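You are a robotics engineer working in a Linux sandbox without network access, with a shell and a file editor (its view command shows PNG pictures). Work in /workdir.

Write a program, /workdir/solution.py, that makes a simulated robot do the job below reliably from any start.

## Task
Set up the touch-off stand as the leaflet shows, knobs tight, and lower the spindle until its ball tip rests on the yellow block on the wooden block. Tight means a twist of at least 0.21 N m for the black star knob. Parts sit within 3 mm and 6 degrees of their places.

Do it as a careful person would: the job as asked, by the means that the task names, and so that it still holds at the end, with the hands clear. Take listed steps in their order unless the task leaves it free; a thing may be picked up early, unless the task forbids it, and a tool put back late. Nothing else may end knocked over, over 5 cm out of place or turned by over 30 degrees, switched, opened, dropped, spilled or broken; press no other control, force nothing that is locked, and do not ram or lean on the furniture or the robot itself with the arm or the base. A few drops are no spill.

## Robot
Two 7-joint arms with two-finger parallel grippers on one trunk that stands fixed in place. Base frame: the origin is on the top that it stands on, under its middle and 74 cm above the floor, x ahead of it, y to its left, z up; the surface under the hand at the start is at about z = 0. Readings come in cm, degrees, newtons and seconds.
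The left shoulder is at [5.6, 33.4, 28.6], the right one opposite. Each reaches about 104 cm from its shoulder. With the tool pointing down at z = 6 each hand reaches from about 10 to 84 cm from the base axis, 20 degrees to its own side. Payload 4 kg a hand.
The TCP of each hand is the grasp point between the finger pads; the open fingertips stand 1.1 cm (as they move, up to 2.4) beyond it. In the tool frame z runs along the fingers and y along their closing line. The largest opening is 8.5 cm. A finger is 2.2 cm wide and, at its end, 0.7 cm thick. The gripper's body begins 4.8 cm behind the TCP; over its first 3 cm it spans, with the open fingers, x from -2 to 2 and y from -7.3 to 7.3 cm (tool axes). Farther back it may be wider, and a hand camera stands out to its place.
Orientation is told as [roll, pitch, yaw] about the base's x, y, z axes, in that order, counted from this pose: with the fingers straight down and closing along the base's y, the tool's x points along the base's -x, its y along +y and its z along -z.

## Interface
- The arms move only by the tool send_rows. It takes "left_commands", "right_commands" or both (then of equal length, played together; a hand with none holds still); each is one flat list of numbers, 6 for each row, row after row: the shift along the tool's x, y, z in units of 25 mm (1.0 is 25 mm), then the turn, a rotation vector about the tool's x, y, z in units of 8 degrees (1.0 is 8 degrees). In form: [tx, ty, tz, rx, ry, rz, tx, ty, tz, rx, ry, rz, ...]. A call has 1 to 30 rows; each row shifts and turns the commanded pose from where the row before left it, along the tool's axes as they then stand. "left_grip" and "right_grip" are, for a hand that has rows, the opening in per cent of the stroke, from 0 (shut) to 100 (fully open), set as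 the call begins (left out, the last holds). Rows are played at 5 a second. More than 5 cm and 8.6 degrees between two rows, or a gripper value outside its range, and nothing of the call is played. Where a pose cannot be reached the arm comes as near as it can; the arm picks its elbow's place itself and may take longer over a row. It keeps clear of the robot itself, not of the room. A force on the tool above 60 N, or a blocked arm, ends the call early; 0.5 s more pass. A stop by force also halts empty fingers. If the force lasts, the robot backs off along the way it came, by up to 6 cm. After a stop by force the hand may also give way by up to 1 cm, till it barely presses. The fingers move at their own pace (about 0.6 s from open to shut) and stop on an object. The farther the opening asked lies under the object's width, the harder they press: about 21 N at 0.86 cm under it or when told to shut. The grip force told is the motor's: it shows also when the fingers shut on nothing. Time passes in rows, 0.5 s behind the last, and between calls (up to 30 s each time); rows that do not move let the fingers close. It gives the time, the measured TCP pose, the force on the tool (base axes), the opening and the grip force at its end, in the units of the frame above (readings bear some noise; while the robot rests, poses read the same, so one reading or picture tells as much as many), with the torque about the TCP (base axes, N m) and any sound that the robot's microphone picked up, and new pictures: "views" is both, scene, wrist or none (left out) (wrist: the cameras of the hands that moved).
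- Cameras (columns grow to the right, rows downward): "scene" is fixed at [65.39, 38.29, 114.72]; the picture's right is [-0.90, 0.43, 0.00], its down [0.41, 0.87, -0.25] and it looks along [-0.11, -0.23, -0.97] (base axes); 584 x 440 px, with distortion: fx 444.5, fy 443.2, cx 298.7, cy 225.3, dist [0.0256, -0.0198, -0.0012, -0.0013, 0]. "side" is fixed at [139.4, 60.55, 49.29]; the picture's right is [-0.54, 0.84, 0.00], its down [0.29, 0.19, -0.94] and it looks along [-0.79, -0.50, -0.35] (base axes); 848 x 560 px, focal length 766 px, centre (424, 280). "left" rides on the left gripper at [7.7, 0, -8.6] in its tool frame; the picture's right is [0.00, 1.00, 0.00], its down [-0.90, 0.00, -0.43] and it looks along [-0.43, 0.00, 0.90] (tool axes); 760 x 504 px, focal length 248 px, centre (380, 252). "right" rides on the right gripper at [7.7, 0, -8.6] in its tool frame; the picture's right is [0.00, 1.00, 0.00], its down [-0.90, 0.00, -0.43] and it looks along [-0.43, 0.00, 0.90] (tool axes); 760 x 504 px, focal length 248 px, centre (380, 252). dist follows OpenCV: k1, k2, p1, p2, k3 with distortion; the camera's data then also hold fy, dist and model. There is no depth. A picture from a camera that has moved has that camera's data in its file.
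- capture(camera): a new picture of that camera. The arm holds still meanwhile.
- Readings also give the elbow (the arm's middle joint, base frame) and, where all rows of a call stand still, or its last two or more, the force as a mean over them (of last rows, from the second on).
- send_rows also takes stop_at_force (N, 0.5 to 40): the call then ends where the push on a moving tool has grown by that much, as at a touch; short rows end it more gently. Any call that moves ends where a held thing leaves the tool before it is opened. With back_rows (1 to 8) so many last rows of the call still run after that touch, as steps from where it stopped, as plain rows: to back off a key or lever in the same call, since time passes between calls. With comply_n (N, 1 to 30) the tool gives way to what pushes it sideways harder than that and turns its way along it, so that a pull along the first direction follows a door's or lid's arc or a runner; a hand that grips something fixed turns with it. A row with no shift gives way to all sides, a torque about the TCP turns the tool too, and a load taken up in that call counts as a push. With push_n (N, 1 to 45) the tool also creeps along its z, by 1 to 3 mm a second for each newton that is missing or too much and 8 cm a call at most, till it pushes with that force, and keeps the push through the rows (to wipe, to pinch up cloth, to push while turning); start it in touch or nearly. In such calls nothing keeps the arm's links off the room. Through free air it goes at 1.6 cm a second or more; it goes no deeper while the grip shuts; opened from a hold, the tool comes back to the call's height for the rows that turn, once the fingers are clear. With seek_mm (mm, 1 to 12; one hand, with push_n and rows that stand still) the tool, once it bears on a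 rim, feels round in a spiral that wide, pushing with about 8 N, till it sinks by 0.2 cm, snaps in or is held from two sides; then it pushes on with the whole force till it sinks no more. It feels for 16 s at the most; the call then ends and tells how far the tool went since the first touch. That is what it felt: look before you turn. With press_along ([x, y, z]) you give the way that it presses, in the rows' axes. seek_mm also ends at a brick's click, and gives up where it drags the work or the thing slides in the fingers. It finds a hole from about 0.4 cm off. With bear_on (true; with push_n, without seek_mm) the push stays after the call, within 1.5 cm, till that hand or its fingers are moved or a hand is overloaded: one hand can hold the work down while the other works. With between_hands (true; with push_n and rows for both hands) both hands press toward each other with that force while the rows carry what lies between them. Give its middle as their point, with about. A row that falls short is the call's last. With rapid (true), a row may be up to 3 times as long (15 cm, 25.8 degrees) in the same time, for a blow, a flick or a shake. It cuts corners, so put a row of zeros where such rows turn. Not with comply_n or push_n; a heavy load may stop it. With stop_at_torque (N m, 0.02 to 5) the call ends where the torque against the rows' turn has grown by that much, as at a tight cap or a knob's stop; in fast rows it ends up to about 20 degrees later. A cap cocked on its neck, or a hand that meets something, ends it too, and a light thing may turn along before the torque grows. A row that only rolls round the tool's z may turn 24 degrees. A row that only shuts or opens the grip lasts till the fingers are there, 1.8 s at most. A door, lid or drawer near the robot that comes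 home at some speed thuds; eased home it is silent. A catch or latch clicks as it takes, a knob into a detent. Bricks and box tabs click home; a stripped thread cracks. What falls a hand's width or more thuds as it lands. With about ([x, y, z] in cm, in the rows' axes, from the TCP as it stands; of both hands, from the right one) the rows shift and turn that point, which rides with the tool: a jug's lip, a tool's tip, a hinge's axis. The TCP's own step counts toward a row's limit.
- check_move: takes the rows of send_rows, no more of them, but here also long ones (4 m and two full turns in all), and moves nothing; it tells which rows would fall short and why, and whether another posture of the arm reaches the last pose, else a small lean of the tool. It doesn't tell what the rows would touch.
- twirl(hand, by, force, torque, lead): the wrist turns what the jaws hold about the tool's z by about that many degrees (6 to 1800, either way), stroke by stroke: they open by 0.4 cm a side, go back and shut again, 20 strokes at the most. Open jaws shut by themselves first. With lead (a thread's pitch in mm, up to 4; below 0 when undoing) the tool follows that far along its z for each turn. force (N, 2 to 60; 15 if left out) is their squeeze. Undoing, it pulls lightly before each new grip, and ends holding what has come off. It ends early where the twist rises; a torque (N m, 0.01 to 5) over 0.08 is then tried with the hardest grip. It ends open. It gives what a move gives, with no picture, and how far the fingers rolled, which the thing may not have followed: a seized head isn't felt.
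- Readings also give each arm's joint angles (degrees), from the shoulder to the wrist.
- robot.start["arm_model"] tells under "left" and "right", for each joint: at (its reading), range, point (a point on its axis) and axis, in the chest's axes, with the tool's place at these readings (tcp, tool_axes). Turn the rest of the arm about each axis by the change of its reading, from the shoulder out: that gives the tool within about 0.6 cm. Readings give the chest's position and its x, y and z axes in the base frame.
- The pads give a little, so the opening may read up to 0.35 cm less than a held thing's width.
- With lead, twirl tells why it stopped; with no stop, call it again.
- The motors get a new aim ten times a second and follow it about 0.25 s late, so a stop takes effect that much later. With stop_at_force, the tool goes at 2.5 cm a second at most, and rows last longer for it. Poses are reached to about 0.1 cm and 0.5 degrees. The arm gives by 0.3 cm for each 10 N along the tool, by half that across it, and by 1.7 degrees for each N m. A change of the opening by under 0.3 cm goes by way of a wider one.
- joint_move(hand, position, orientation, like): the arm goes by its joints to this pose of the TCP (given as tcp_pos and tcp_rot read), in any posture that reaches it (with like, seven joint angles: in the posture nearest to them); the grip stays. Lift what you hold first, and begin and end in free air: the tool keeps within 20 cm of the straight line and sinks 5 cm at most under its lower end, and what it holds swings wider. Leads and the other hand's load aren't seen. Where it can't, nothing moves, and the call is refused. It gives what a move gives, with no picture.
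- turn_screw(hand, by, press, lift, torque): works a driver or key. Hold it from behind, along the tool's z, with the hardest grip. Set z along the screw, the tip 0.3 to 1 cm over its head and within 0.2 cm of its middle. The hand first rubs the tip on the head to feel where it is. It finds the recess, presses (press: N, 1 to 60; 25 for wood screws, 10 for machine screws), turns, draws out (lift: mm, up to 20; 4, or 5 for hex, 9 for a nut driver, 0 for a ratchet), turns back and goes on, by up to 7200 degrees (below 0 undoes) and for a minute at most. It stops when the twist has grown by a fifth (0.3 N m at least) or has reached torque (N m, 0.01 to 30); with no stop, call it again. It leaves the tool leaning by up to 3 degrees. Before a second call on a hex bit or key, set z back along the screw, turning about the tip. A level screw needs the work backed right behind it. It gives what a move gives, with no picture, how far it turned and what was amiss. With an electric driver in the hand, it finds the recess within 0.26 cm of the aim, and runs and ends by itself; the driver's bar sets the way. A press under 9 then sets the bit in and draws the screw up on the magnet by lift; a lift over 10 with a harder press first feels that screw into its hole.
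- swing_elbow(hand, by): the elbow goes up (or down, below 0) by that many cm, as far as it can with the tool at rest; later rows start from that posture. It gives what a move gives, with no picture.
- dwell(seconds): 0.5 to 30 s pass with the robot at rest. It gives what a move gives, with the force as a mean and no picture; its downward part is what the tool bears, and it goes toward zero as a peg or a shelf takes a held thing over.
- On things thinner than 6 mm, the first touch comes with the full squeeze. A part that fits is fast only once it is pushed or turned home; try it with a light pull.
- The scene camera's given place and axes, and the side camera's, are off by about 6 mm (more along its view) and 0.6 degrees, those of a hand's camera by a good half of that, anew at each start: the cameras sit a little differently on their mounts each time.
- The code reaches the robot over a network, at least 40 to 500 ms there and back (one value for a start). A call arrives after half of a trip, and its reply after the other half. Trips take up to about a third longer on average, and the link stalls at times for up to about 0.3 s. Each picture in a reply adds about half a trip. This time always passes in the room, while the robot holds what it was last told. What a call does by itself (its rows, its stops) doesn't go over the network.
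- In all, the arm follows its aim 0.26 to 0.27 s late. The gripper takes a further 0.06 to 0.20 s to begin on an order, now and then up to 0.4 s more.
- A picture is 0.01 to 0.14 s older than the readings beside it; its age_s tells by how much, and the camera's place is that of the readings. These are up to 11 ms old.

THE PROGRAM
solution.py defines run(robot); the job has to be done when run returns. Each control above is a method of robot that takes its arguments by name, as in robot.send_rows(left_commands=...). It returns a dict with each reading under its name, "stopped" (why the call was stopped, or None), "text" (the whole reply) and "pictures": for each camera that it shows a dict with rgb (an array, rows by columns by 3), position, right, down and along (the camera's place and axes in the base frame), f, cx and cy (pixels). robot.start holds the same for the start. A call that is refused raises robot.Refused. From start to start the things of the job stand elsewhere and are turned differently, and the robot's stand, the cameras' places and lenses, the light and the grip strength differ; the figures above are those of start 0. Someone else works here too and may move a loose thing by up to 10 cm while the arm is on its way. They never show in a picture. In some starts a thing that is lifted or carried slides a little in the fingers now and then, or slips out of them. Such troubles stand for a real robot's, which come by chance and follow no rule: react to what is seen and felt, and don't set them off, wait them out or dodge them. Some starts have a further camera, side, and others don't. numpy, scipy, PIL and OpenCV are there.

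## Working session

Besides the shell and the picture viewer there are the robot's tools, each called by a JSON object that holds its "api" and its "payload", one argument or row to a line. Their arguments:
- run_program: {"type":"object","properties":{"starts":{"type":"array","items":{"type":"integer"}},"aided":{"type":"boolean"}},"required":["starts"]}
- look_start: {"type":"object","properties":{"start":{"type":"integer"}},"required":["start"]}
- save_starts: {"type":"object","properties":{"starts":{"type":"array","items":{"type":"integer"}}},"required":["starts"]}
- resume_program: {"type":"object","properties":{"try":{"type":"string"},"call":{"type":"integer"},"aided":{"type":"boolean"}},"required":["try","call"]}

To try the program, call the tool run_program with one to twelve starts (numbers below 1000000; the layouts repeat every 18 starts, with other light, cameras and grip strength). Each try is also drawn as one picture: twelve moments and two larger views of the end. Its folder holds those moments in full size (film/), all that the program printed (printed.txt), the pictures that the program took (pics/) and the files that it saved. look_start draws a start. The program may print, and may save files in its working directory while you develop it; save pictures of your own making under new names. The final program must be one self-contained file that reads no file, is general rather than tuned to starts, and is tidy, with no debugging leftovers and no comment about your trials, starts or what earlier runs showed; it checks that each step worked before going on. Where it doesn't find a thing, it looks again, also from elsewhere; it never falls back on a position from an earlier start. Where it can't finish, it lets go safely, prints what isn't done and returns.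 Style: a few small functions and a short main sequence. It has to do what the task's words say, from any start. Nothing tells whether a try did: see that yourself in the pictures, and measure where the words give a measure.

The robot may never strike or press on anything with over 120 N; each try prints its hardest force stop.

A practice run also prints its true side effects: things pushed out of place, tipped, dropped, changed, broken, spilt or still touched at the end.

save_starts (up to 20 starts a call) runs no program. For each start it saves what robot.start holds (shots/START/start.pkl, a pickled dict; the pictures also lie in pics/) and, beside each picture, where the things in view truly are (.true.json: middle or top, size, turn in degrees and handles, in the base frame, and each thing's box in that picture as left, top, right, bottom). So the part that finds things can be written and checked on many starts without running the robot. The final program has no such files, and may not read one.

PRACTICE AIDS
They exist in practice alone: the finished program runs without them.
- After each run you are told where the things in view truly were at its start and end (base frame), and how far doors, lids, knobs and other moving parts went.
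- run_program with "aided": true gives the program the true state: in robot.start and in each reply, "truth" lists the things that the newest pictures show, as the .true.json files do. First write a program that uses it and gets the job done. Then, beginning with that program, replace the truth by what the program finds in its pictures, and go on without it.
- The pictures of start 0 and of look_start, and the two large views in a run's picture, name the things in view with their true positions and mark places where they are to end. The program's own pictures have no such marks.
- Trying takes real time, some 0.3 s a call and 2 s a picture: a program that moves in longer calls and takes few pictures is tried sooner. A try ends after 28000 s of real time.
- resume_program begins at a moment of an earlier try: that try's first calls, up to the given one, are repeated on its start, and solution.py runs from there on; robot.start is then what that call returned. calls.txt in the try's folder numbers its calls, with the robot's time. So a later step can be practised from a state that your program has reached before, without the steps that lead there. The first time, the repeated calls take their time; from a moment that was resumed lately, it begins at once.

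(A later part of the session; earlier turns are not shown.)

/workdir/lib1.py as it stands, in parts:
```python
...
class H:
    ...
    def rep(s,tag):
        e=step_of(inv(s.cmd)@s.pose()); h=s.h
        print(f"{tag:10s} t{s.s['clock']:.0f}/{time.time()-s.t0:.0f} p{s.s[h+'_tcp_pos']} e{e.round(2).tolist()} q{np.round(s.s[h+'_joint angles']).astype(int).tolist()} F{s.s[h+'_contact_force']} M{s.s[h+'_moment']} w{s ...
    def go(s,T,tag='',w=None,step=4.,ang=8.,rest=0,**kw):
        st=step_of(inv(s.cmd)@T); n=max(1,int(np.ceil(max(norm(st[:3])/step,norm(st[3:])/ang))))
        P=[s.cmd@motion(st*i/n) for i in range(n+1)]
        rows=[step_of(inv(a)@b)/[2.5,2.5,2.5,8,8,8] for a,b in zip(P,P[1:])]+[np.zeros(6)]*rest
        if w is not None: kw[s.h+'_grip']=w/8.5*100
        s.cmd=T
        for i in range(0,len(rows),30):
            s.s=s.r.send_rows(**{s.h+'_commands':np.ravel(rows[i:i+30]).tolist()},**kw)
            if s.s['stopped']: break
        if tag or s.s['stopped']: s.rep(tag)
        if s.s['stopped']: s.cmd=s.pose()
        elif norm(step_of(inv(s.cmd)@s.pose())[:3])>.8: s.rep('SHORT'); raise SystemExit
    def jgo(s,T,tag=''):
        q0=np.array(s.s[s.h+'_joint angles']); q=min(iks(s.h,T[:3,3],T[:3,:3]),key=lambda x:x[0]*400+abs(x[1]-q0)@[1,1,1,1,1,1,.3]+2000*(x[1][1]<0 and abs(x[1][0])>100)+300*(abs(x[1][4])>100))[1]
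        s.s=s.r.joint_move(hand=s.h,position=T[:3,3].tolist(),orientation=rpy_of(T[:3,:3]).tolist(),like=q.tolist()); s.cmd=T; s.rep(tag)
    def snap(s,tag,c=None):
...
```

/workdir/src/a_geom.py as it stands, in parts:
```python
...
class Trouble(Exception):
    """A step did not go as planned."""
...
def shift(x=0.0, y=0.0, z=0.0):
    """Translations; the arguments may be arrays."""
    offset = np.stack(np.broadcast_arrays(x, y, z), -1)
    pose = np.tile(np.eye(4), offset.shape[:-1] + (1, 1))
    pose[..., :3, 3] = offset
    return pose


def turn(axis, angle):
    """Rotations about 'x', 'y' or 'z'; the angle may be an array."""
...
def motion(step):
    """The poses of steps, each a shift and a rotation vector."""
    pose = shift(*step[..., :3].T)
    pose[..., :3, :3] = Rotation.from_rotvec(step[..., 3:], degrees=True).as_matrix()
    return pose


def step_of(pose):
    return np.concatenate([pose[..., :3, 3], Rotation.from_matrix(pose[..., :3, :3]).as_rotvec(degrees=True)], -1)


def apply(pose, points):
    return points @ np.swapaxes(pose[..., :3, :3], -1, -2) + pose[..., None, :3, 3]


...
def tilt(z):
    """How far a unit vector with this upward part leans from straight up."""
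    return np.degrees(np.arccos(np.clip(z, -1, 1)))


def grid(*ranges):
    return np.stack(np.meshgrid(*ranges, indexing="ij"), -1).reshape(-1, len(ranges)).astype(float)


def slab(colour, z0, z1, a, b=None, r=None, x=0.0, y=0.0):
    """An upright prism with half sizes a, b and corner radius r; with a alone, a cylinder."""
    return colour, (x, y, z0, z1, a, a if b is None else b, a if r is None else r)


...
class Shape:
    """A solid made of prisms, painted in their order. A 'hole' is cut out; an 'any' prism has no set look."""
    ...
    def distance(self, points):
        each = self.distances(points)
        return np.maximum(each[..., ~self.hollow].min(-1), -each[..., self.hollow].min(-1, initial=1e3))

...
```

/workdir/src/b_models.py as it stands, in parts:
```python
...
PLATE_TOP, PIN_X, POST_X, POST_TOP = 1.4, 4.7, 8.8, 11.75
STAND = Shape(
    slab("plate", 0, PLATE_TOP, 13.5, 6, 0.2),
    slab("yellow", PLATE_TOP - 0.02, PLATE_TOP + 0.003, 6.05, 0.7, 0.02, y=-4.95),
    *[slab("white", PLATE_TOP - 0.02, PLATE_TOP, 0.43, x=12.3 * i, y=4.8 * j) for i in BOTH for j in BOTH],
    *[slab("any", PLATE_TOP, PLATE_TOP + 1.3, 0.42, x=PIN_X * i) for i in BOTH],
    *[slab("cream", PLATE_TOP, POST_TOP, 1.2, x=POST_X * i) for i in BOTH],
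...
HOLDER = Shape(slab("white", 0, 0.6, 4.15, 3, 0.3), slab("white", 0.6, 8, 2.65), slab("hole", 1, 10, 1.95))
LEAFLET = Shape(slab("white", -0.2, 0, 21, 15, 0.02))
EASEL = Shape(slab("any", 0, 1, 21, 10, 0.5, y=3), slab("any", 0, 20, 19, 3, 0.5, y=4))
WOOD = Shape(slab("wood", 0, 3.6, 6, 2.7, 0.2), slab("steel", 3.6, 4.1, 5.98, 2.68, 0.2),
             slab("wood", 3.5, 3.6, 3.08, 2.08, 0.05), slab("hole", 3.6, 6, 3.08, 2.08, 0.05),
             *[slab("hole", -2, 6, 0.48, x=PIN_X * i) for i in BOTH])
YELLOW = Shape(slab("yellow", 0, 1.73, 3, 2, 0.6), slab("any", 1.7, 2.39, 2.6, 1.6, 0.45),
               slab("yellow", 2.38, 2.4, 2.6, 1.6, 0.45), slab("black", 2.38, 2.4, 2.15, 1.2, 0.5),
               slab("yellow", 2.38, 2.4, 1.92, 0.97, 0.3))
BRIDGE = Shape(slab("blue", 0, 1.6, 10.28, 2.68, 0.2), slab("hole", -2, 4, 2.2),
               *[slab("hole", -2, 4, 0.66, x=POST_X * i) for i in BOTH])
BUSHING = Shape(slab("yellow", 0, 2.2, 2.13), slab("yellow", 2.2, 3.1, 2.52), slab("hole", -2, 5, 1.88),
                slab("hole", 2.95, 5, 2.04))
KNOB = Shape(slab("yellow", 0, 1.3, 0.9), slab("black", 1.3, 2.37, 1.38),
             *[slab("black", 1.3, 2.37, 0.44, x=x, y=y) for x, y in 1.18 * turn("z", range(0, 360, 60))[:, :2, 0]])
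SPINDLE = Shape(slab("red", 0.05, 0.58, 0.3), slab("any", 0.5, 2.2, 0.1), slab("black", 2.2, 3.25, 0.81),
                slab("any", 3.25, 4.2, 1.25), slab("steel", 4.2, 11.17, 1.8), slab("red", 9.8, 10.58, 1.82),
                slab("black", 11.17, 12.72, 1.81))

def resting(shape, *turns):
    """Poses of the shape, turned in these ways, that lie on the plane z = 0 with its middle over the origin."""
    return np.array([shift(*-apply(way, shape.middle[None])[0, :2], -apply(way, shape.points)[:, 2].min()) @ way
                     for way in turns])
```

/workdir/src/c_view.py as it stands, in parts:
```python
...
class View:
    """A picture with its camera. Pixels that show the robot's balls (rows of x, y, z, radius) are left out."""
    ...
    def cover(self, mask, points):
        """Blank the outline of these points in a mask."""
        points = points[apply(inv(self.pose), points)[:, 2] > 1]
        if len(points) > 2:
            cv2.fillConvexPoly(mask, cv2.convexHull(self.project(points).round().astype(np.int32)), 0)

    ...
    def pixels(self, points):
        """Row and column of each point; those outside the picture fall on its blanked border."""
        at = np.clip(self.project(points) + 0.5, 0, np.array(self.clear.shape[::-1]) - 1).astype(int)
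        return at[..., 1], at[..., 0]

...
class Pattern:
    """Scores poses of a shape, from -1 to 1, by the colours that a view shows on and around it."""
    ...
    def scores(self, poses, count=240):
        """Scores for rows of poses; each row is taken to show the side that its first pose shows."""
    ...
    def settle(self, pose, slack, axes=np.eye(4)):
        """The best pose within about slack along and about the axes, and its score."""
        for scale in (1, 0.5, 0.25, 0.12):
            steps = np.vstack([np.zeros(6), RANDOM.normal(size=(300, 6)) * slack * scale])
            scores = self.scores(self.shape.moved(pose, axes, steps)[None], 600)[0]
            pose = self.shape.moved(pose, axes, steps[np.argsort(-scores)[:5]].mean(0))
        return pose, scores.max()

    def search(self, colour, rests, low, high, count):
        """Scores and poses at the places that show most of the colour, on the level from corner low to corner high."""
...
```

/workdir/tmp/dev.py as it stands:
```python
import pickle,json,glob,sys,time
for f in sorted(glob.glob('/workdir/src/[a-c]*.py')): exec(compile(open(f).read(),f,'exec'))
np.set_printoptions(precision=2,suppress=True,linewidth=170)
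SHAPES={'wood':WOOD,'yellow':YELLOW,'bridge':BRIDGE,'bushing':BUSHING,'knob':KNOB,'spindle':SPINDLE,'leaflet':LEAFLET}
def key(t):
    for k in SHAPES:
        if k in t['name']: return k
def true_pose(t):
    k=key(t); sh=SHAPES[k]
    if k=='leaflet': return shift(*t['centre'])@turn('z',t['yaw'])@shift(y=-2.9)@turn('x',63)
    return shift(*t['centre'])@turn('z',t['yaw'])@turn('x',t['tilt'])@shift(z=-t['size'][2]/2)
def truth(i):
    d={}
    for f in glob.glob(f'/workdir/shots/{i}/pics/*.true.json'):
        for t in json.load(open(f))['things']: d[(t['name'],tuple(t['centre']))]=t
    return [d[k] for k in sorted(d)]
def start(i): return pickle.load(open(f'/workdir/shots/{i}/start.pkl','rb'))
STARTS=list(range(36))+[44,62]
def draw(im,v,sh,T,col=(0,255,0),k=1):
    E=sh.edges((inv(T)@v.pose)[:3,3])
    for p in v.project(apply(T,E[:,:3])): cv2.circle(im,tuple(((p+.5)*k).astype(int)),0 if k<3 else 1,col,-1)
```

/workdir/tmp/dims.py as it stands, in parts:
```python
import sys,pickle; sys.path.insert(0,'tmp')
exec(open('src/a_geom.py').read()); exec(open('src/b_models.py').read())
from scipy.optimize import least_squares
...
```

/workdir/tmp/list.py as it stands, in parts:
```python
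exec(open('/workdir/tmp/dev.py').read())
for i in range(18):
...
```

```bash
cd /workdir; python - <<'E'
import re
s=open('src/b_models.py').read()
a=s.index('LEAFLET = '); b=s.index('WOOD = ')
s=s[:a]+'''LEAFLET = Shape(slab("any", -7, -0.1, 21, 14.85, 0.02), slab("white", -0.1, 0, 21, 14.85, 0.02))
'''+s[b:]
a=s.index('def resting')
s=s[:a]+'''POLE = [(Shape(slab("any", 0, 5, 5.6), slab("any", 5, 12, 4), slab("any", 7.3, 10.2, 8.7, 2.7, 1, x=-1.5)), shift()),
        (Shape(slab("any", 0, 80, 2.6)), shift(z=10) @ turn("y", -10.5))]
UPRIGHT, ON_END, ON_SIDE, INVERTED = turn("y", 0), turn("y", 90), turn("x", 90), turn("y", 180)


def resting(shape, *turns):
    """Poses of the shape, turned in these ways, that lie on the plane z = 0 with its middle over the origin."""
    return np.array([shift(*-apply(way, shape.middle[None])[0, :2], -apply(way, shape.points)[:, 2].min()) @ way
                     for way in turns])


@dataclass(eq=False)
class Thing:
    name: str
    shape: Shape
    colour: str  # the colour to look for
    rests: np.ndarray  # the ways it can lie; each needs no fewer turnings than the one before
    holds: list = ()  # where to grip it: a frame with y along the closing line, and the width there
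    symmetry: int = 2  # so many turns about its z look alike
    seat: np.ndarray = None  # its place on the stand
    entry: float = 0  # how far over its seat it may first touch
    fall: float = 0  # how far over its seat it is let go
    lean: float = 40  # how far from straight down the hand may lean there
    pose: np.ndarray = None  # None while it is not known where it is
    seated: bool = False
    missed: list = field(default_factory=list)  # places where it seemed to be and was not

    def middle(self, pose=None):
        return apply(self.pose if pose is None else pose, self.shape.middle[None])[..., 0, :]

    def alike(self):
        return turn("z", np.arange(self.symmetry) * 360 / self.symmetry)


def parts_in_order():
    """The loose parts in the leaflet's order."""
    def knob(name, x):
        return Thing(name, KNOB, "black", resting(KNOB, UPRIGHT, ON_END, INVERTED), [(shift(z=1.85), 3.1)], 24,
                     shift(x, 0, 13.4), entry=1, fall=0.75, lean=1)

    return [
        Thing("wooden block", WOOD, "wood", resting(WOOD, UPRIGHT, ON_END, ON_SIDE, INVERTED),
              [(shift(x, 0, 2.9), 5.4) for x in (0, 1.8)] + [(shift(z=2.05) @ ON_SIDE, 4.1)], 2,
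              shift(z=PLATE_TOP), entry=1.3),
        Thing("yellow block", YELLOW, "yellow", resting(YELLOW, UPRIGHT, ON_SIDE, ON_END, INVERTED),
              [(shift(z=1.35), 4), (shift(z=1.35) @ turn("z", 90), 6)], 2, shift(z=5), entry=0.5),
        Thing("bridge", BRIDGE, "blue", resting(BRIDGE, UPRIGHT), [(shift(x, 0, 0.95), 5.36) for x in (0, 2, 5)], 2,
              shift(z=11.8), entry=2.6),
        knob("first knob", -POST_X), knob("second knob", POST_X),
        Thing("bushing", BUSHING, "yellow", resting(BUSHING, UPRIGHT, turn("y", 80), INVERTED), [(shift(z=2.65), 5.05)],
              24, shift(z=11.2), entry=2.2, fall=0.7),
        Thing("spindle", SPINDLE, "steel", resting(SPINDLE, ON_END), [(shift(z=z), 3.6) for z in (9.2, 10.6)], 24,
              shift(z=7.4), entry=7, lean=100)]

'''
open('src/b_models.py','w').write(s)
E
cat > src/d_arm.py <<'E'
# ---------------------------------------------------------------- the arms

UPPER_ARM, FOREARM, HAND = 42.08, 31.44, 30.95
LIMITS = np.array([168, 120, 168, 142, 168, 113, 168])
SWIVELS = np.array([0, -20, 20, -45, 45])
DOWN = turn("y", 180)  # the tool with its fingers straight down
STROKE = 8.5


def fingertip(width):
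    """How far the fingertips stand beyond the TCP at this opening."""
    return np.sqrt(5.75 ** 2 - (3.7 - (STROKE - width) / 2) ** 2) - 3.3


def hand_balls(width, opening):
    """Balls (x, y, z, radius, margin) that fill the hand, with its fingers anywhere from the opening to the width."""
    y, z = opening / 2, fingertip(width)
    half = [(x, y + 0.35, z - back, 0.35, 0.1) for x in (-0.8, 0, 0.8) for back in (0.3, 1.1)]
    half += [(x, y + 0.65, z - back, 0.65, 0.1) for x in (-0.5, 0.5) for back in (2, 3.1)]
    half += [(x, *at, 1.2, 0.3) for x in (-0.7, 0.7) for at in np.linspace((y + 1.7, z - 4.9), (5.5, -9.2), 4)]
    half += [(0, 2, -6.8, 2, 0.3), (0, 2, -9, 2.1, 0.3), (5.5, 2.3, -14.5, 2.4, 0.6)]
    middle = [(0, 0, -6.8, 2, 0.3), (-3.7, 0, -9, 1.9, 0.4), (-3.7, 0, -11, 1.9, 0.4), (8.2, 0, -9.6, 1.8, 0.5),
              (5.5, 0, -11.5, 1.6, 0.5), (0, 0, -12.5, 4.1, 0.5), (0, 0, -16, 4.1, 0.5), (0, 0, -20, 4.8, 1),
              (0, 0, -25, 5.5, 1), (0, 0, -HAND, 6, 1)]
    return np.vstack([half, np.multiply(half, [1, -1, 1, 1, 1]), middle])


def carried(poses, balls):
    """The balls as they lie at each of the poses."""
    centres = apply(poses, balls[:, :3])
    return np.concatenate([centres, np.broadcast_to(balls[:, 3:], centres.shape[:-1] + (2,))], -1)


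def swing(pose):
    """The angles about z, y and z of a rotation; of the two answers, both, the second with a negative middle angle."""
    sign = np.reshape(BOTH[::-1], (2,) + (1,) * (pose.ndim - 2))
    return np.degrees(np.stack([np.arctan2(sign * pose[..., 1, 2], sign * pose[..., 0, 2]),
                                sign * np.arccos(np.clip(pose[..., 2, 2], -1, 1)),
                                np.arctan2(sign * pose[..., 2, 1], -sign * pose[..., 2, 0])], -1))


class Arm:
    """One arm: its model, its latest readings and the calls that move it."""

    def __init__(self, robot, side):
        self.robot, self.side, self.reply = robot, side, robot.start
        self.shoulder = np.array([6, 33 if side == "left" else -33, 28.57])
        self.signs = np.array([-1, 1, 1, 1, 1, 1, 1] if side == "left" else [1, 1, -1, 1, -1, 1, -1])
        self.mount = None  # how the hand's camera sits, once that is measured
        self.part = self.grip = None  # what it holds, and the tool's pose in that part's frame

    def read(self, name):
        return np.array(self.reply[f"{self.side}_{name}"], float)

    @property
    def pose(self):
        roll, pitch, yaw = self.read("tcp_rot")
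        return shift(*self.read("tcp_pos")) @ turn("z", yaw) @ turn("y", pitch) @ turn("x", roll) @ DOWN

    @property
    def joints(self):
        return self.read("joint angles") * self.signs

    @property
    def opening(self):
        return float(np.clip(self.read("grip_width"), 0, STROKE))

    def chain(self, joints):
        """The tool's poses for postures, and the balls of the upper arm and forearm."""
        a, b, c, d, e, f, g = np.moveaxis(joints, -1, 0)
        elbow = shift(*self.shoulder) @ turn("z", a) @ turn("y", b) @ turn("z", c) @ shift(z=UPPER_ARM)
        wrist = elbow @ turn("y", d) @ shift(z=FOREARM)
        tool = wrist @ turn("z", e) @ turn("y", f) @ turn("z", g + 180) @ shift(z=HAND)
        links = np.array([(0, 0, -back, 6, 1.5) for back in np.linspace(0, 28, 5)])
        return tool, np.concatenate([carried(elbow, links), carried(wrist, links)], -2)

    def postures(self, poses):
        """For each tool pose and each swivel of the elbow the joint angles, or NaN where out of reach."""
        wrist = (poses[..., :3, 3] - HAND * poses[..., :3, 2] - self.shoulder)[..., None, :]
        span = norm(wrist, axis=-1)
        bend = tilt((span ** 2 - UPPER_ARM ** 2 - FOREARM ** 2) / (2 * UPPER_ARM * FOREARM))
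        lift = tilt((span ** 2 + UPPER_ARM ** 2 - FOREARM ** 2) / (2 * UPPER_ARM * span))
        upper = (turn("z", np.degrees(np.arctan2(wrist[..., 1], wrist[..., 0]))) @ turn("y", tilt(wrist[..., 2] / span))
                 @ turn("z", SWIVELS) @ turn("y", -lift))
        first = swing(upper)
        last = swing(np.swapaxes(upper @ turn("y", bend), -1, -2) @ (poses @ turn("z", 180))[..., None, :, :])
        first, last = np.where(abs(first[0, ..., 2:]) < 90, *first), np.where(abs(last[0, ..., :1]) < 90, *last)
        joints = np.concatenate([first, np.broadcast_to(bend[..., None], first.shape[:-1] + (1,)), last], -1)
        return np.where((abs(joints) < LIMITS).all(-1, keepdims=True) & (bend[..., None] > 14), joints, np.nan)

    def balls(self):
        """The balls of the whole arm as it stands."""
        column = [(*self.shoulder[:2], z, 6, 0) for z in np.arange(3, 42, 5)]
        hand = carried(self.pose, hand_balls(self.opening, self.opening))
        return np.vstack([column, self.chain(self.joints)[1], hand])

    def call(self, control, **arguments):
        """Use a control. Returns whether it was stopped."""
        self.reply = getattr(self.robot, control)(**arguments)
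        if self.part and ("left the tool" in (self.reply["stopped"] or "") or self.opening < 1):
            part, self.part = self.part, None
            part.pose = None
            raise Trouble(f"the {part.name} left the fingers")
        if self.part:
            self.part.pose = self.pose @ inv(self.grip)
        return bool(self.reply["stopped"])

    def rows(self, rows, **options):
        flat = np.ravel(np.divide(rows, [2.5, 2.5, 2.5, 8, 8, 8])).tolist()
        return self.call("send_rows", **{f"{self.side}_commands": flat}, **options)

    def fingers(self, opening):
        self.rows(np.zeros((1, 6)), **{f"{self.side}_grip": min(100.0, float(opening) / STROKE * 100)})

    def slide(self, goal, pace=2.0, **options):
        """Go straight to a pose, by so many cm a row. Returns whether the hand was stopped on its way."""
        step = step_of(inv(self.pose) @ goal)
        count = int(np.clip(max(norm(step[:3]) / pace, norm(step[3:]) / 4) + 1, 2, 30))
        poses = motion(np.linspace(0, 1, count + 1)[:, None] * step)
        if self.rows(step_of(inv(poses[:-1]) @ poses[1:]), **options):
            return True
        if norm(self.pose[:3, 3] - goal[:3, 3]) > 1:
            raise Trouble(f"the {self.side} arm fell short")
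        return False

    def swing_to(self, joints):
        tool = self.chain(joints)[0]
        with warnings.catch_warnings(action="ignore"):
            angles = Rotation.from_matrix((tool @ DOWN)[:3, :3]).as_euler("xyz", degrees=True)
        if self.call("joint_move", hand=self.side, position=tool[:3, 3].tolist(), orientation=angles.tolist(),
                     like=(joints * self.signs).tolist()):
            raise Trouble(f"the {self.side} arm met something on its way")


E
cat > src/e_room.py <<'E'
# ---------------------------------------------------------------- the room: what is where

FLAT = np.array([1, 1, 0, 0, 0, 10.0])  # slack of a thing that lies on a level
ASKEW = np.array([0.5, 0.5, 0.5, 8, 8, 8])  # and of one that may lean on something
LIKELY, SURE = 0.45, 0.7  # merits of a sighting


class Room:
    """The robot and all that is known about the things around it."""

    def __init__(self, robot):
        self.robot, self.arms = robot, [Arm(robot, "left"), Arm(robot, "right")]
        self.stand = Thing("stand", STAND, "plate", resting(STAND, UPRIGHT))
        self.leaflet = Thing("leaflet", LEAFLET, "white", (shift(z=13.47) @ turn("x", 60))[None])
        self.parts = parts_in_order()
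        self.table = np.array([[-12, -75, 0.0], [112, 75, 0]])  # two corners
        self.wall = []

    def solids(self, *without):
        things = [thing for thing in (self.stand, self.leaflet, *self.parts) if thing.pose is not None]
        holder = [(HOLDER, self.stand.pose @ shift(21.55, -3.55))] if self.stand in things else []
        return [(thing.shape, thing.pose) for thing in things if thing not in without] + holder + POLE

    def clearance(self, balls, solids, limit=3.0):
        """For each set of balls the least gap, less its margin, to the table, the wall and the solids."""
        centres, size = balls[..., :3].astype(np.float32), balls[..., 3] + balls[..., 4]
        gap = np.minimum(centres[..., 2] - size, limit)
        for shape, pose in solids + self.wall:
            local = apply(inv(pose).astype(np.float32), centres)
            near = (abs(local - shape.middle) < (shape.high - shape.middle) + (size + gap)[..., None].clip(0)).all(-1)
            gap[near] = np.minimum(gap[near], shape.distance(local[near]) - size[near])
        return gap.min(-1)

    def view(self, camera, picture=None):
        picture = picture or self.robot.capture(camera=camera)["pictures"][camera]
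        mounts = [arm.mount for arm in self.arms if arm.side == camera and arm.mount is not None]
        return View(picture, (mounts or [np.eye(4)])[0], np.vstack([arm.balls() for arm in self.arms])[:, :4])

    def mask(self, view, thing, level):
        """The pixels that show neither the robot nor another known thing that rises above the level."""
        mask = view.clear.copy()
        for shape, pose in self.solids(thing):
            for hull in shape.hulls:
                points = apply(pose, hull)
                if points[:, 2].max() > level + 0.002:
                    view.cover(mask, points)
        return mask

    def levels(self, thing):
        """Opposite corners of each level that the thing could lie on."""
        levels = [self.table]
        for base in [self.stand] + [part for part in self.parts if part.seated and part.shape in (WOOD, BRIDGE)]:
            if thing.holds:
                top = apply(base.pose, base.shape.hulls[1 if base.shape is WOOD else 0])
                levels.append(np.array([[*top[:, :2].min(0), top[:, 2].max()], top.max(0)]))
        return levels


def refine(pattern, pose, slack, axes=np.eye(4)):
    """The merit and pose of the best match by edges and colours near a pose."""
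    found = []
    for start in (pose, pattern.settle(pose, slack, axes)[0]):
        better, _, share = fit(pattern.shape, start, [pattern.view], np.minimum(slack, ASKEW) / 2, axes)
        found.append(((share + pattern.scores(better[None, None], 900)[0, 0]) / 2 + 0.02 * (start is pose), better))
    return max(found, key=lambda each: each[0])


def sightings(room, thing, view):
    """Merit and pose of each likely sighting of a thing in a view."""
    for low, high in room.levels(thing):
        pattern = Pattern(thing.shape, view, room.mask(view, thing, low[2]))
        for score, pose in pattern.search(thing.colour, thing.rests, low, high, 1 if low[2] else 4):
            if score > 0.3:
                merit, pose = refine(pattern, pose, FLAT / 4)
                yield merit - 0.15 * sum(norm(thing.middle(pose) - spot) < 3 for spot in thing.missed), pose


def find(room, thing, views):
    """Search the views for a thing whose place is not known."""
    best = LIKELY
    for merit, pose in itertools.chain(*[sightings(room, thing, view) for view in views]):
        if merit > best:
            best, thing.pose = merit, pose
        if best > SURE:
            return


def measure_table(room, views):
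    """Find the table's edges by its colour. The wall stands along the edge behind the stand."""
    spots = grid(range(-14, 125), range(-80, 80), [0])
    green = np.any([(view.likeness["table"] * view.clear)[view.pixels(spots)] > 0.7 for view in views], 0)
    green = cv2.morphologyEx(green.reshape(139, 160).astype(np.uint8), cv2.MORPH_OPEN, np.ones((5, 5))).ravel() > 0
    room.table = np.quantile(spots[green], [0.003, 0.997], axis=0)
    behind = np.round(room.stand.pose[:3, 1])
    facing = turn("z", np.degrees(np.arctan2(behind[1], behind[0])))
    room.wall = [(Shape(slab("any", 0, 200, 10, 200, 1)), facing @ shift((room.table @ behind).max() + 10.5))]


E
sed -i 's/src\/\[a-c\]\*.py/src\/[a-z]_*.py/' tmp/dev.py
python - <<'E'
s=open('/workdir/tmp/dev.py').read()
s=s.replace("    if k=='leaflet': return shift(*t['centre'])@turn('z',t['yaw'])@shift(y=-2.9)@turn('x',63)\n",
"""    if k=='leaflet': return shift(*t['centre'][:2])@turn('z',t['yaw'])@shift(y=-2.18,z=13.47)@turn('x',60)
    if k=='spindle': return shift(*t['centre'])@turn('z',t['yaw']-90)@turn('y',t['tilt'])@shift(z=-6.4)
""")
s+='''
STANDS={0:(50,9.6,180),17:(40,9.5,180),3:(60,-9.53,0),5:(50,-9.55,0),9:(25.4,5,-90),11:(25.4,-14.6,-90),13:(25.4,10,-90),14:(25.5,-4.8,-90)}
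for a,bs in {0:(1,2,7,10,12),3:(4,6,8,16),9:(15,)}.items():
    for b in bs: STANDS[b]=STANDS[a]
def stand_pose(i):
    x,y,a=STANDS[i%18]; return shift(x,y)@turn('z',a)
class Still:
    def __init__(s,i): s.start=start(i)
'''
open('/workdir/tmp/dev.py','w').write(s)
E
cat > tmp/t9.py <<'E'
exec(open('/workdir/tmp/dev.py').read())
for i in map(int,sys.argv[1:]):
    t0=time.time(); room=Room(Still(i)); pics=room.robot.start['pictures']
    for a in room.arms:
        e=step_of(inv(a.pose)@a.chain(a.joints)[0]); assert norm(e[:3])<.3 and norm(e[3:])<.5,e
    views={c:room.view(c,pics[c]) for c in ('scene','left','right','side') if c in pics}
    find(room,room.stand,views.values()); measure_table(room,views.values())
    print(i,'stand',step_of(inv(stand_pose(i))@room.stand.pose).round(1),'table',room.table[:,:2].ravel(),round(time.time()-t0,1))
    T=truth(i)
    for th in [room.leaflet]+sorted(room.parts,key=lambda p:p.shape is KNOB):
        out=[];t0=time.time(); best=(LIKELY,None)
        for c,v in views.items():
            for m,p in sightings(room,th,v):
                tt=[t for t in T if SHAPES[key(t)] is th.shape]
                t=min(tt,key=lambda t:norm(th.middle(true_pose(t))-th.middle(p))); d=norm(th.middle(true_pose(t))-th.middle(p))
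                ang=tilt(true_pose(t)[:3,2]@p[:3,2])
                out.append(f"{c[:2]}:{m:.2f}"+(f"({d:.1f})" if d<3 and ang<25 else f"[ANG{ang:.0f}]" if d<3 else f"[X {th.middle(p).round().astype(int).tolist()}]"))
                if m>best[0]: best=(m,p,out[-1])
        th.pose=best[1]
        print('   ',th.name[:11].ljust(11),'MISS' if best[1] is None else 'WRONG' if '[' in best[2] else 'ok',f'{time.time()-t0:.0f}s',' '.join(out))
E
(python tmp/t9.py 0 1 > tmp/o1.txt 2>&1 & python tmp/t9.py 8 9 > tmp/o2.txt 2>&1; wait); cat tmp/o1.txt tmp/o2.txt
```

```text
Traceback (most recent call last):
  File "/workdir/tmp/t9.py", line 5, in <module>
    e=step_of(inv(a.pose)@a.chain(a.joints)[0]); assert norm(e[:3])<.3 and norm(e[3:])<.5,e
                                                        ^^^^^^^^^^^^^^^^^^^^^^^^^^^^^^^^^
AssertionError: [-1.68 -0.12  0.57  0.05 -0.05  0.02]
Traceback (most recent call last):
  File "/workdir/tmp/t9.py", line 5, in <module>
    e=step_of(inv(a.pose)@a.chain(a.joints)[0]); assert norm(e[:3])<.3 and norm(e[3:])<.5,e
                                                        ^^^^^^^^^^^^^^^^^^^^^^^^^^^^^^^^^
AssertionError: [-0.66 -0.13  0.11  0.01 -0.06  0.04]
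```

```bash
cd /workdir; cat > tmp/t10.py <<'E'
exec(open('/workdir/tmp/dev.py').read())
for i in range(0,20):
    room=Room(Still(i))
    print(i,[ ((a.chain(a.joints)[0]-a.pose)[:3,3].round(2).tolist(),a.joints.round().astype(int).tolist()) for a in room.arms],room.robot.start['chest position'])
print(start(0)['arm_model'])
log=pickle.load(open('runs/003_start3/log.pkl','rb'))
for l in log:
    if l[1] in('left','right'):
        a=Arm(Still(3),l[1]); a.reply=l[3]; print(l[0],l[1],(a.chain(a.joints)[0]-a.pose)[:3,3].round(2),a.joints.round())
E
python tmp/t10.py; cat tmp/kin.py | head -40
```

```text
0 [([1.68, -0.12, -0.57], [41, 28, -88, 91, 28, 88, 132]), ([0.17, -0.04, -0.04], [34, 11, 6, 77, -1, 92, -140])] [-0.01, 0.01, 28.58]
1 [([1.62, 0.25, -0.7], [56, 33, -90, 92, 33, 88, 145]), ([0.45, 0.02, -0.12], [20, 22, 19, 77, -7, 82, -142])] [-0.02, 0.01, 28.59]
2 [([1.51, 0.52, -0.53], [56, 24, -81, 88, 24, 88, 155]), ([0.42, 0.1, -0.11], [23, 12, 19, 86, -4, 82, -138])] [0.0, 0.01, 28.59]
3 [([0.53, -0.15, -0.17], [-18, 12, -26, 84, 5, 85, 136]), ([-0.2, -1.33, -0.61], [118, -31, -74, 102, -29, 88, -132])] [0.0, -0.01, 28.58]
4 [([0.19, -0.06, -0.18], [-36, 32, -10, 47, 5, 102, 136]), ([-0.99, -0.0, 0.22], [16, 14, -48, 93, 10, 78, 146])] [-0.01, -0.02, 28.59]
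5 [([0.43, -0.17, -0.32], [-15, 35, -26, 58, 15, 90, 142]), ([-0.45, -1.07, -0.43], [94, -23, -60, 94, -20, 98, -146])] [0.0, -0.0, 28.58]
6 [([0.12, 0.13, 0.02], [-36, 26, -1, 59, 0, 96, 143]), ([-0.24, -1.17, -0.6], [111, -31, -65, 99, -28, 94, -133])] [-0.02, 0.0, 28.59]
7 [([1.51, -0.19, -0.82], [40, 38, -88, 84, 38, 93, 135]), ([-0.07, -0.17, 0.04], [46, 13, -8, 87, 2, 80, -142])] [-0.01, 0.01, 28.59]
8 [([0.66, -0.13, -0.11], [-11, 8, -28, 87, 4, 86, 141]), ([0.04, -0.15, -0.04], [30, -2, -3, 92, 0, 90, -153])] [-0.01, -0.01, 28.57]
9 [([-0.51, 1.43, -0.64], [-111, -31, 79, 92, 31, 93, 149]), ([0.06, -0.03, 0.0], [49, 22, -1, 73, 0, 84, -132])] [0.01, 0.0, 28.58]
10 [([-0.17, 1.28, -0.69], [-120, -33, 71, 101, 31, 91, 128]), ([0.49, 0.11, -0.21], [16, 24, 24, 80, -10, 79, -140])] [-0.01, 0.01, 28.58]
11 [([0.79, -0.17, -0.34], [-1, 22, -41, 81, 14, 83, 139]), ([1.39, 0.02, -0.6], [-37, 30, 74, 82, -29, 89, -144])] [0.01, -0.01, 28.58]
12 [([-1.27, 0.05, 0.59], [-37, 30, 69, 84, -28, 85, -148]), ([0.37, 0.06, -0.12], [26, 12, 16, 85, -4, 83, -138])] [-0.01, 0.01, 28.58]
13 [([-1.28, 0.04, 0.32], [-28, 16, 62, 92, -14, 81, -144]), ([0.15, -0.12, -0.01], [48, 23, 0, 69, 0, 88, -131])] [0.01, -0.0, 28.58]
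14 [([0.39, -0.11, -0.19], [-18, 34, -20, 62, 11, 86, 145]), ([0.15, -0.07, 0.04], [26, -1, 2, 90, 0, 91, -152])] [-0.0, 0.01, 28.58]
15 [([-0.41, 1.48, -0.71], [-118, -35, 84, 98, 35, 87, 142]), ([0.22, -0.0, -0.09], [33, 27, 8, 62, -4, 92, -140])] [0.0, 0.02, 28.58]
16 [([0.49, -0.07, -0.22], [-15, 22, -24, 79, 9, 81, 141]), ([-0.15, -1.28, -0.66], [121, -32, -73, 101, -31, 89, -129])] [-0.0, 0.0, 28.57]
17 [([-0.48, 0.11, 0.2], [-8, 23, 24, 79, -9, 80, -165]), ([0.48, 0.11, -0.05], [20, 10, 21, 89, -4, 82, -139])] [0.01, 0.0, 28.57]
18 [([1.62, 0.29, -0.73], [57, 33, -91, 92, 33, 89, 144]), ([0.17, -0.01, -0.01], [29, 22, 6, 74, -2, 84, -145])] [0.01, 0.0, 28.58]
19 [([-0.05, 1.4, -0.58], [-125, -29, 77, 92, 28, 94, 132]), ([0.3, 0.01, -0.08], [35, 17, 10, 85, -3, 78, -135])] [-0.02, 0.01, 28.58]
{'left': {'at': [-40.92, 27.48, -88.19, 90.94, 27.47, 88.33, 132.09], 'range': [[-175.0, 175.0], [-126.0, 126.0], [-175.0, 175.0], [2.0, 145.0], [-175.0, 175.0], [-117.0, 117.0], [-175.0, 175.0]], 'point': [[6.0, 33.0, -12.83], [5.65, 33.41, 0.0], [12.56, 40.25, 18.67], [19.49, 46.22, 37.63], [33.04, 30.37, 37.32], [40.12, 22.5, 37.01], [40.11, 22.49, 20.26]], 'axis': [[0.0, 0.0, -1.0], [-0.655, 0.7557, 0.0], [0.3486, 0.3022, 0.8872], [0.6494, 0.6046, -0.4611], [0.67, -0.7418, -0.0291], [0.7421, 0.6703, -0.0001], [-0.0001, -0.0001, -1.0]], 'slides': [False, False, False, False, False, False, False], 'tcp': [40.11, 22.49, 6.06], 'tool_axes': [[-1.0, 0.0, 0.0001], [0.0, 1.0, -0.0001], [-0.0001, -0.0001, -1.0]]}, 'right': {'at': [33.64, 10.79, -5.99, 77.22, 1.12, 92.05, 140.51], 'range': [[-175.0, 175.0], [-126.0, 126.0], [-175.0, 175.0], [2.0, 145.0], [-175.0, 175.0], [-117.0, 117.0], [-175.0, 175.0]], 'point': [[6.0, -33.0, -12.83], [6.3, -33.45, 0.0], [9.93, -31.8, 20.67], [12.8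, -29.12, 41.35], [28.47, -15.39, 42.1], [36.63, -8.64, 42.48], [36.62, -8.63, 25.74]], 'axis': [[0.0, 0.0, 1.0], [-0.554, 0.8325, 0.0], [-0.1559, -0.1037, -0.9823], [-0.6363, 0.7712, 0.0195], [-0.7713, -0.6355, -0.0357], [-0.6359, 0.7718, -0.0001], [0.0001, 0.0001, 1.0]], 'slides': [False, False, False, False, False, False, False], 'tcp': [36.62, -8.63, 11.53], 'tool_axes': [[-1.0, 0.0, 0.0001], [0.0, 1.0, -0.0001], [-0.0001, -0.0001, -1.0]]}}
stand right [ 0.12 -0.12  0.04] [ 24.  35.   1.  81.  -1.  64. -34.]
stand right [ 0.1  -0.09 -0.05] [  23.   37.    3.   79.   -2.   65. -109.]
stand right [ 0.44  0.19 -0.45] [   9.   41.   30.   76.  -21.   68. -170.]
stand right [ 0.06 -0.11  0.05] [ 27.  37.  -2.  79.   1.  65. 100.]
bridge right [ 0.18 -0.04 -0.01] [ 43.  16.   3. 122.  -1.  42. -13.]
bridge right [ 0.06 -0.08 -0.05] [ 44.  17.  -0. 120.   0.  43. -91.]
bridge right [ 0.2  -0.03 -0.03] [  42.   18.    4.  119.   -2.   44. -163.]
bridge right [ 0.03 -0.14 -0.02] [ 48.  17.  -1. 120.   0.  43. 121.]
wooden right [-0.03 -0.16 -0.03] [ -1.  31.   0.  95.  -0.  54. -60.]
wooden right [-0.01 -0.11 -0.02] [  -1.   33.    1.   92.   -0.   55. -135.]
wooden right [-0.04 -0.14  0.01] [  2.  33.  -1.  92.   0.  55. 150.]
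wooden right [-0.02 -0.19  0.  ] [ 2. 32. -1. 94.  1. 54. 76.]
bushing right [ 0.01 -0.14 -0.06] [  8.  38.   1.  83.  -1.  60. -50.]
bushing right [ 0.05 -0.15 -0.09] [   7.   39.    3.   80.   -2.   61. -124.]
bushing right [-0.04 -0.14  0.04] [ 12.  39.  -3.  80.   2.  61. 158.]
bushing right [-0.01 -0.19 -0.03] [11. 38. -1. 82.  1. 60. 85.]
spindle right [ 0.04 -0.2  -0.01] [ 11.  52.   1.  54.  -1.  74. -48.]
spindle right [-0.   -0.13 -0.05] [  12.   54.   -0.   50.    0.   76. -124.]
spindle right [ 0.02 -0.19  0.02] [ 13.  54.  -2.  48.   2.  77. 162.]
spindle right [ 0.07 -0.05  0.02] [13. 53.  0. 52. -0. 75. 88.]
setting right [ 0.09 -0.01 -0.07] [ 31.  42.   2.  75.  -1.  63. -27.]
setting right [ 0.08 -0.07 -0.07] [  30.   43.    3.   72.   -2.   65. -102.]
setting right [ 0.41  0.19 -0.46] [  18.   47.   28.   69.  -22.   68. -163.]
setting right [ 0.05 -0.11  0.01] [ 34.  43.  -1.  72.   1.  65. 107.]
knob right [ 0.08 -0.1   0.02] [ 26.  56.   2.  46.  -1.  78. -33.]
knob right [ 0.07 -0.01  0.03] [  26.   58.    2.   42.   -2.   80. -108.]
knob right [-0.24 -0.16  0.36] [ 34.  60. -23.  39.  20.  84. 169.]
knob right [ 0.08 -0.17  0.08] [ 28.  58.  -1.  41.   1.  81. 102.]
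import pickle,numpy as np
from scipy.spatial.transform import Rotation as Rot
np.set_printoptions(precision=3,suppress=True,linewidth=150)
for i in (0,9):
  s=pickle.load(open(f'shots/{i}/start.pkl','rb'))
  for h in ('left','right'):
    m=s['arm_model'][h]; A=np.array(m['axis']);P=np.array(m['point']); q=-np.radians(m['at'])
    R=np.eye(3);t=np.zeros(3)
    print(i,h,s['chest position'])
    for k in range(7):
        print(R@A[k],R@P[k]+t)
        Rk=Rot.from_rotvec(A[k]*q[k]).as_matrix(); t=t+R@(P[k]-Rk@P[k]); R=R@Rk
    print(R@m['tcp']+t,(R@np.array(m['tool_axes']).T).ravel())
```

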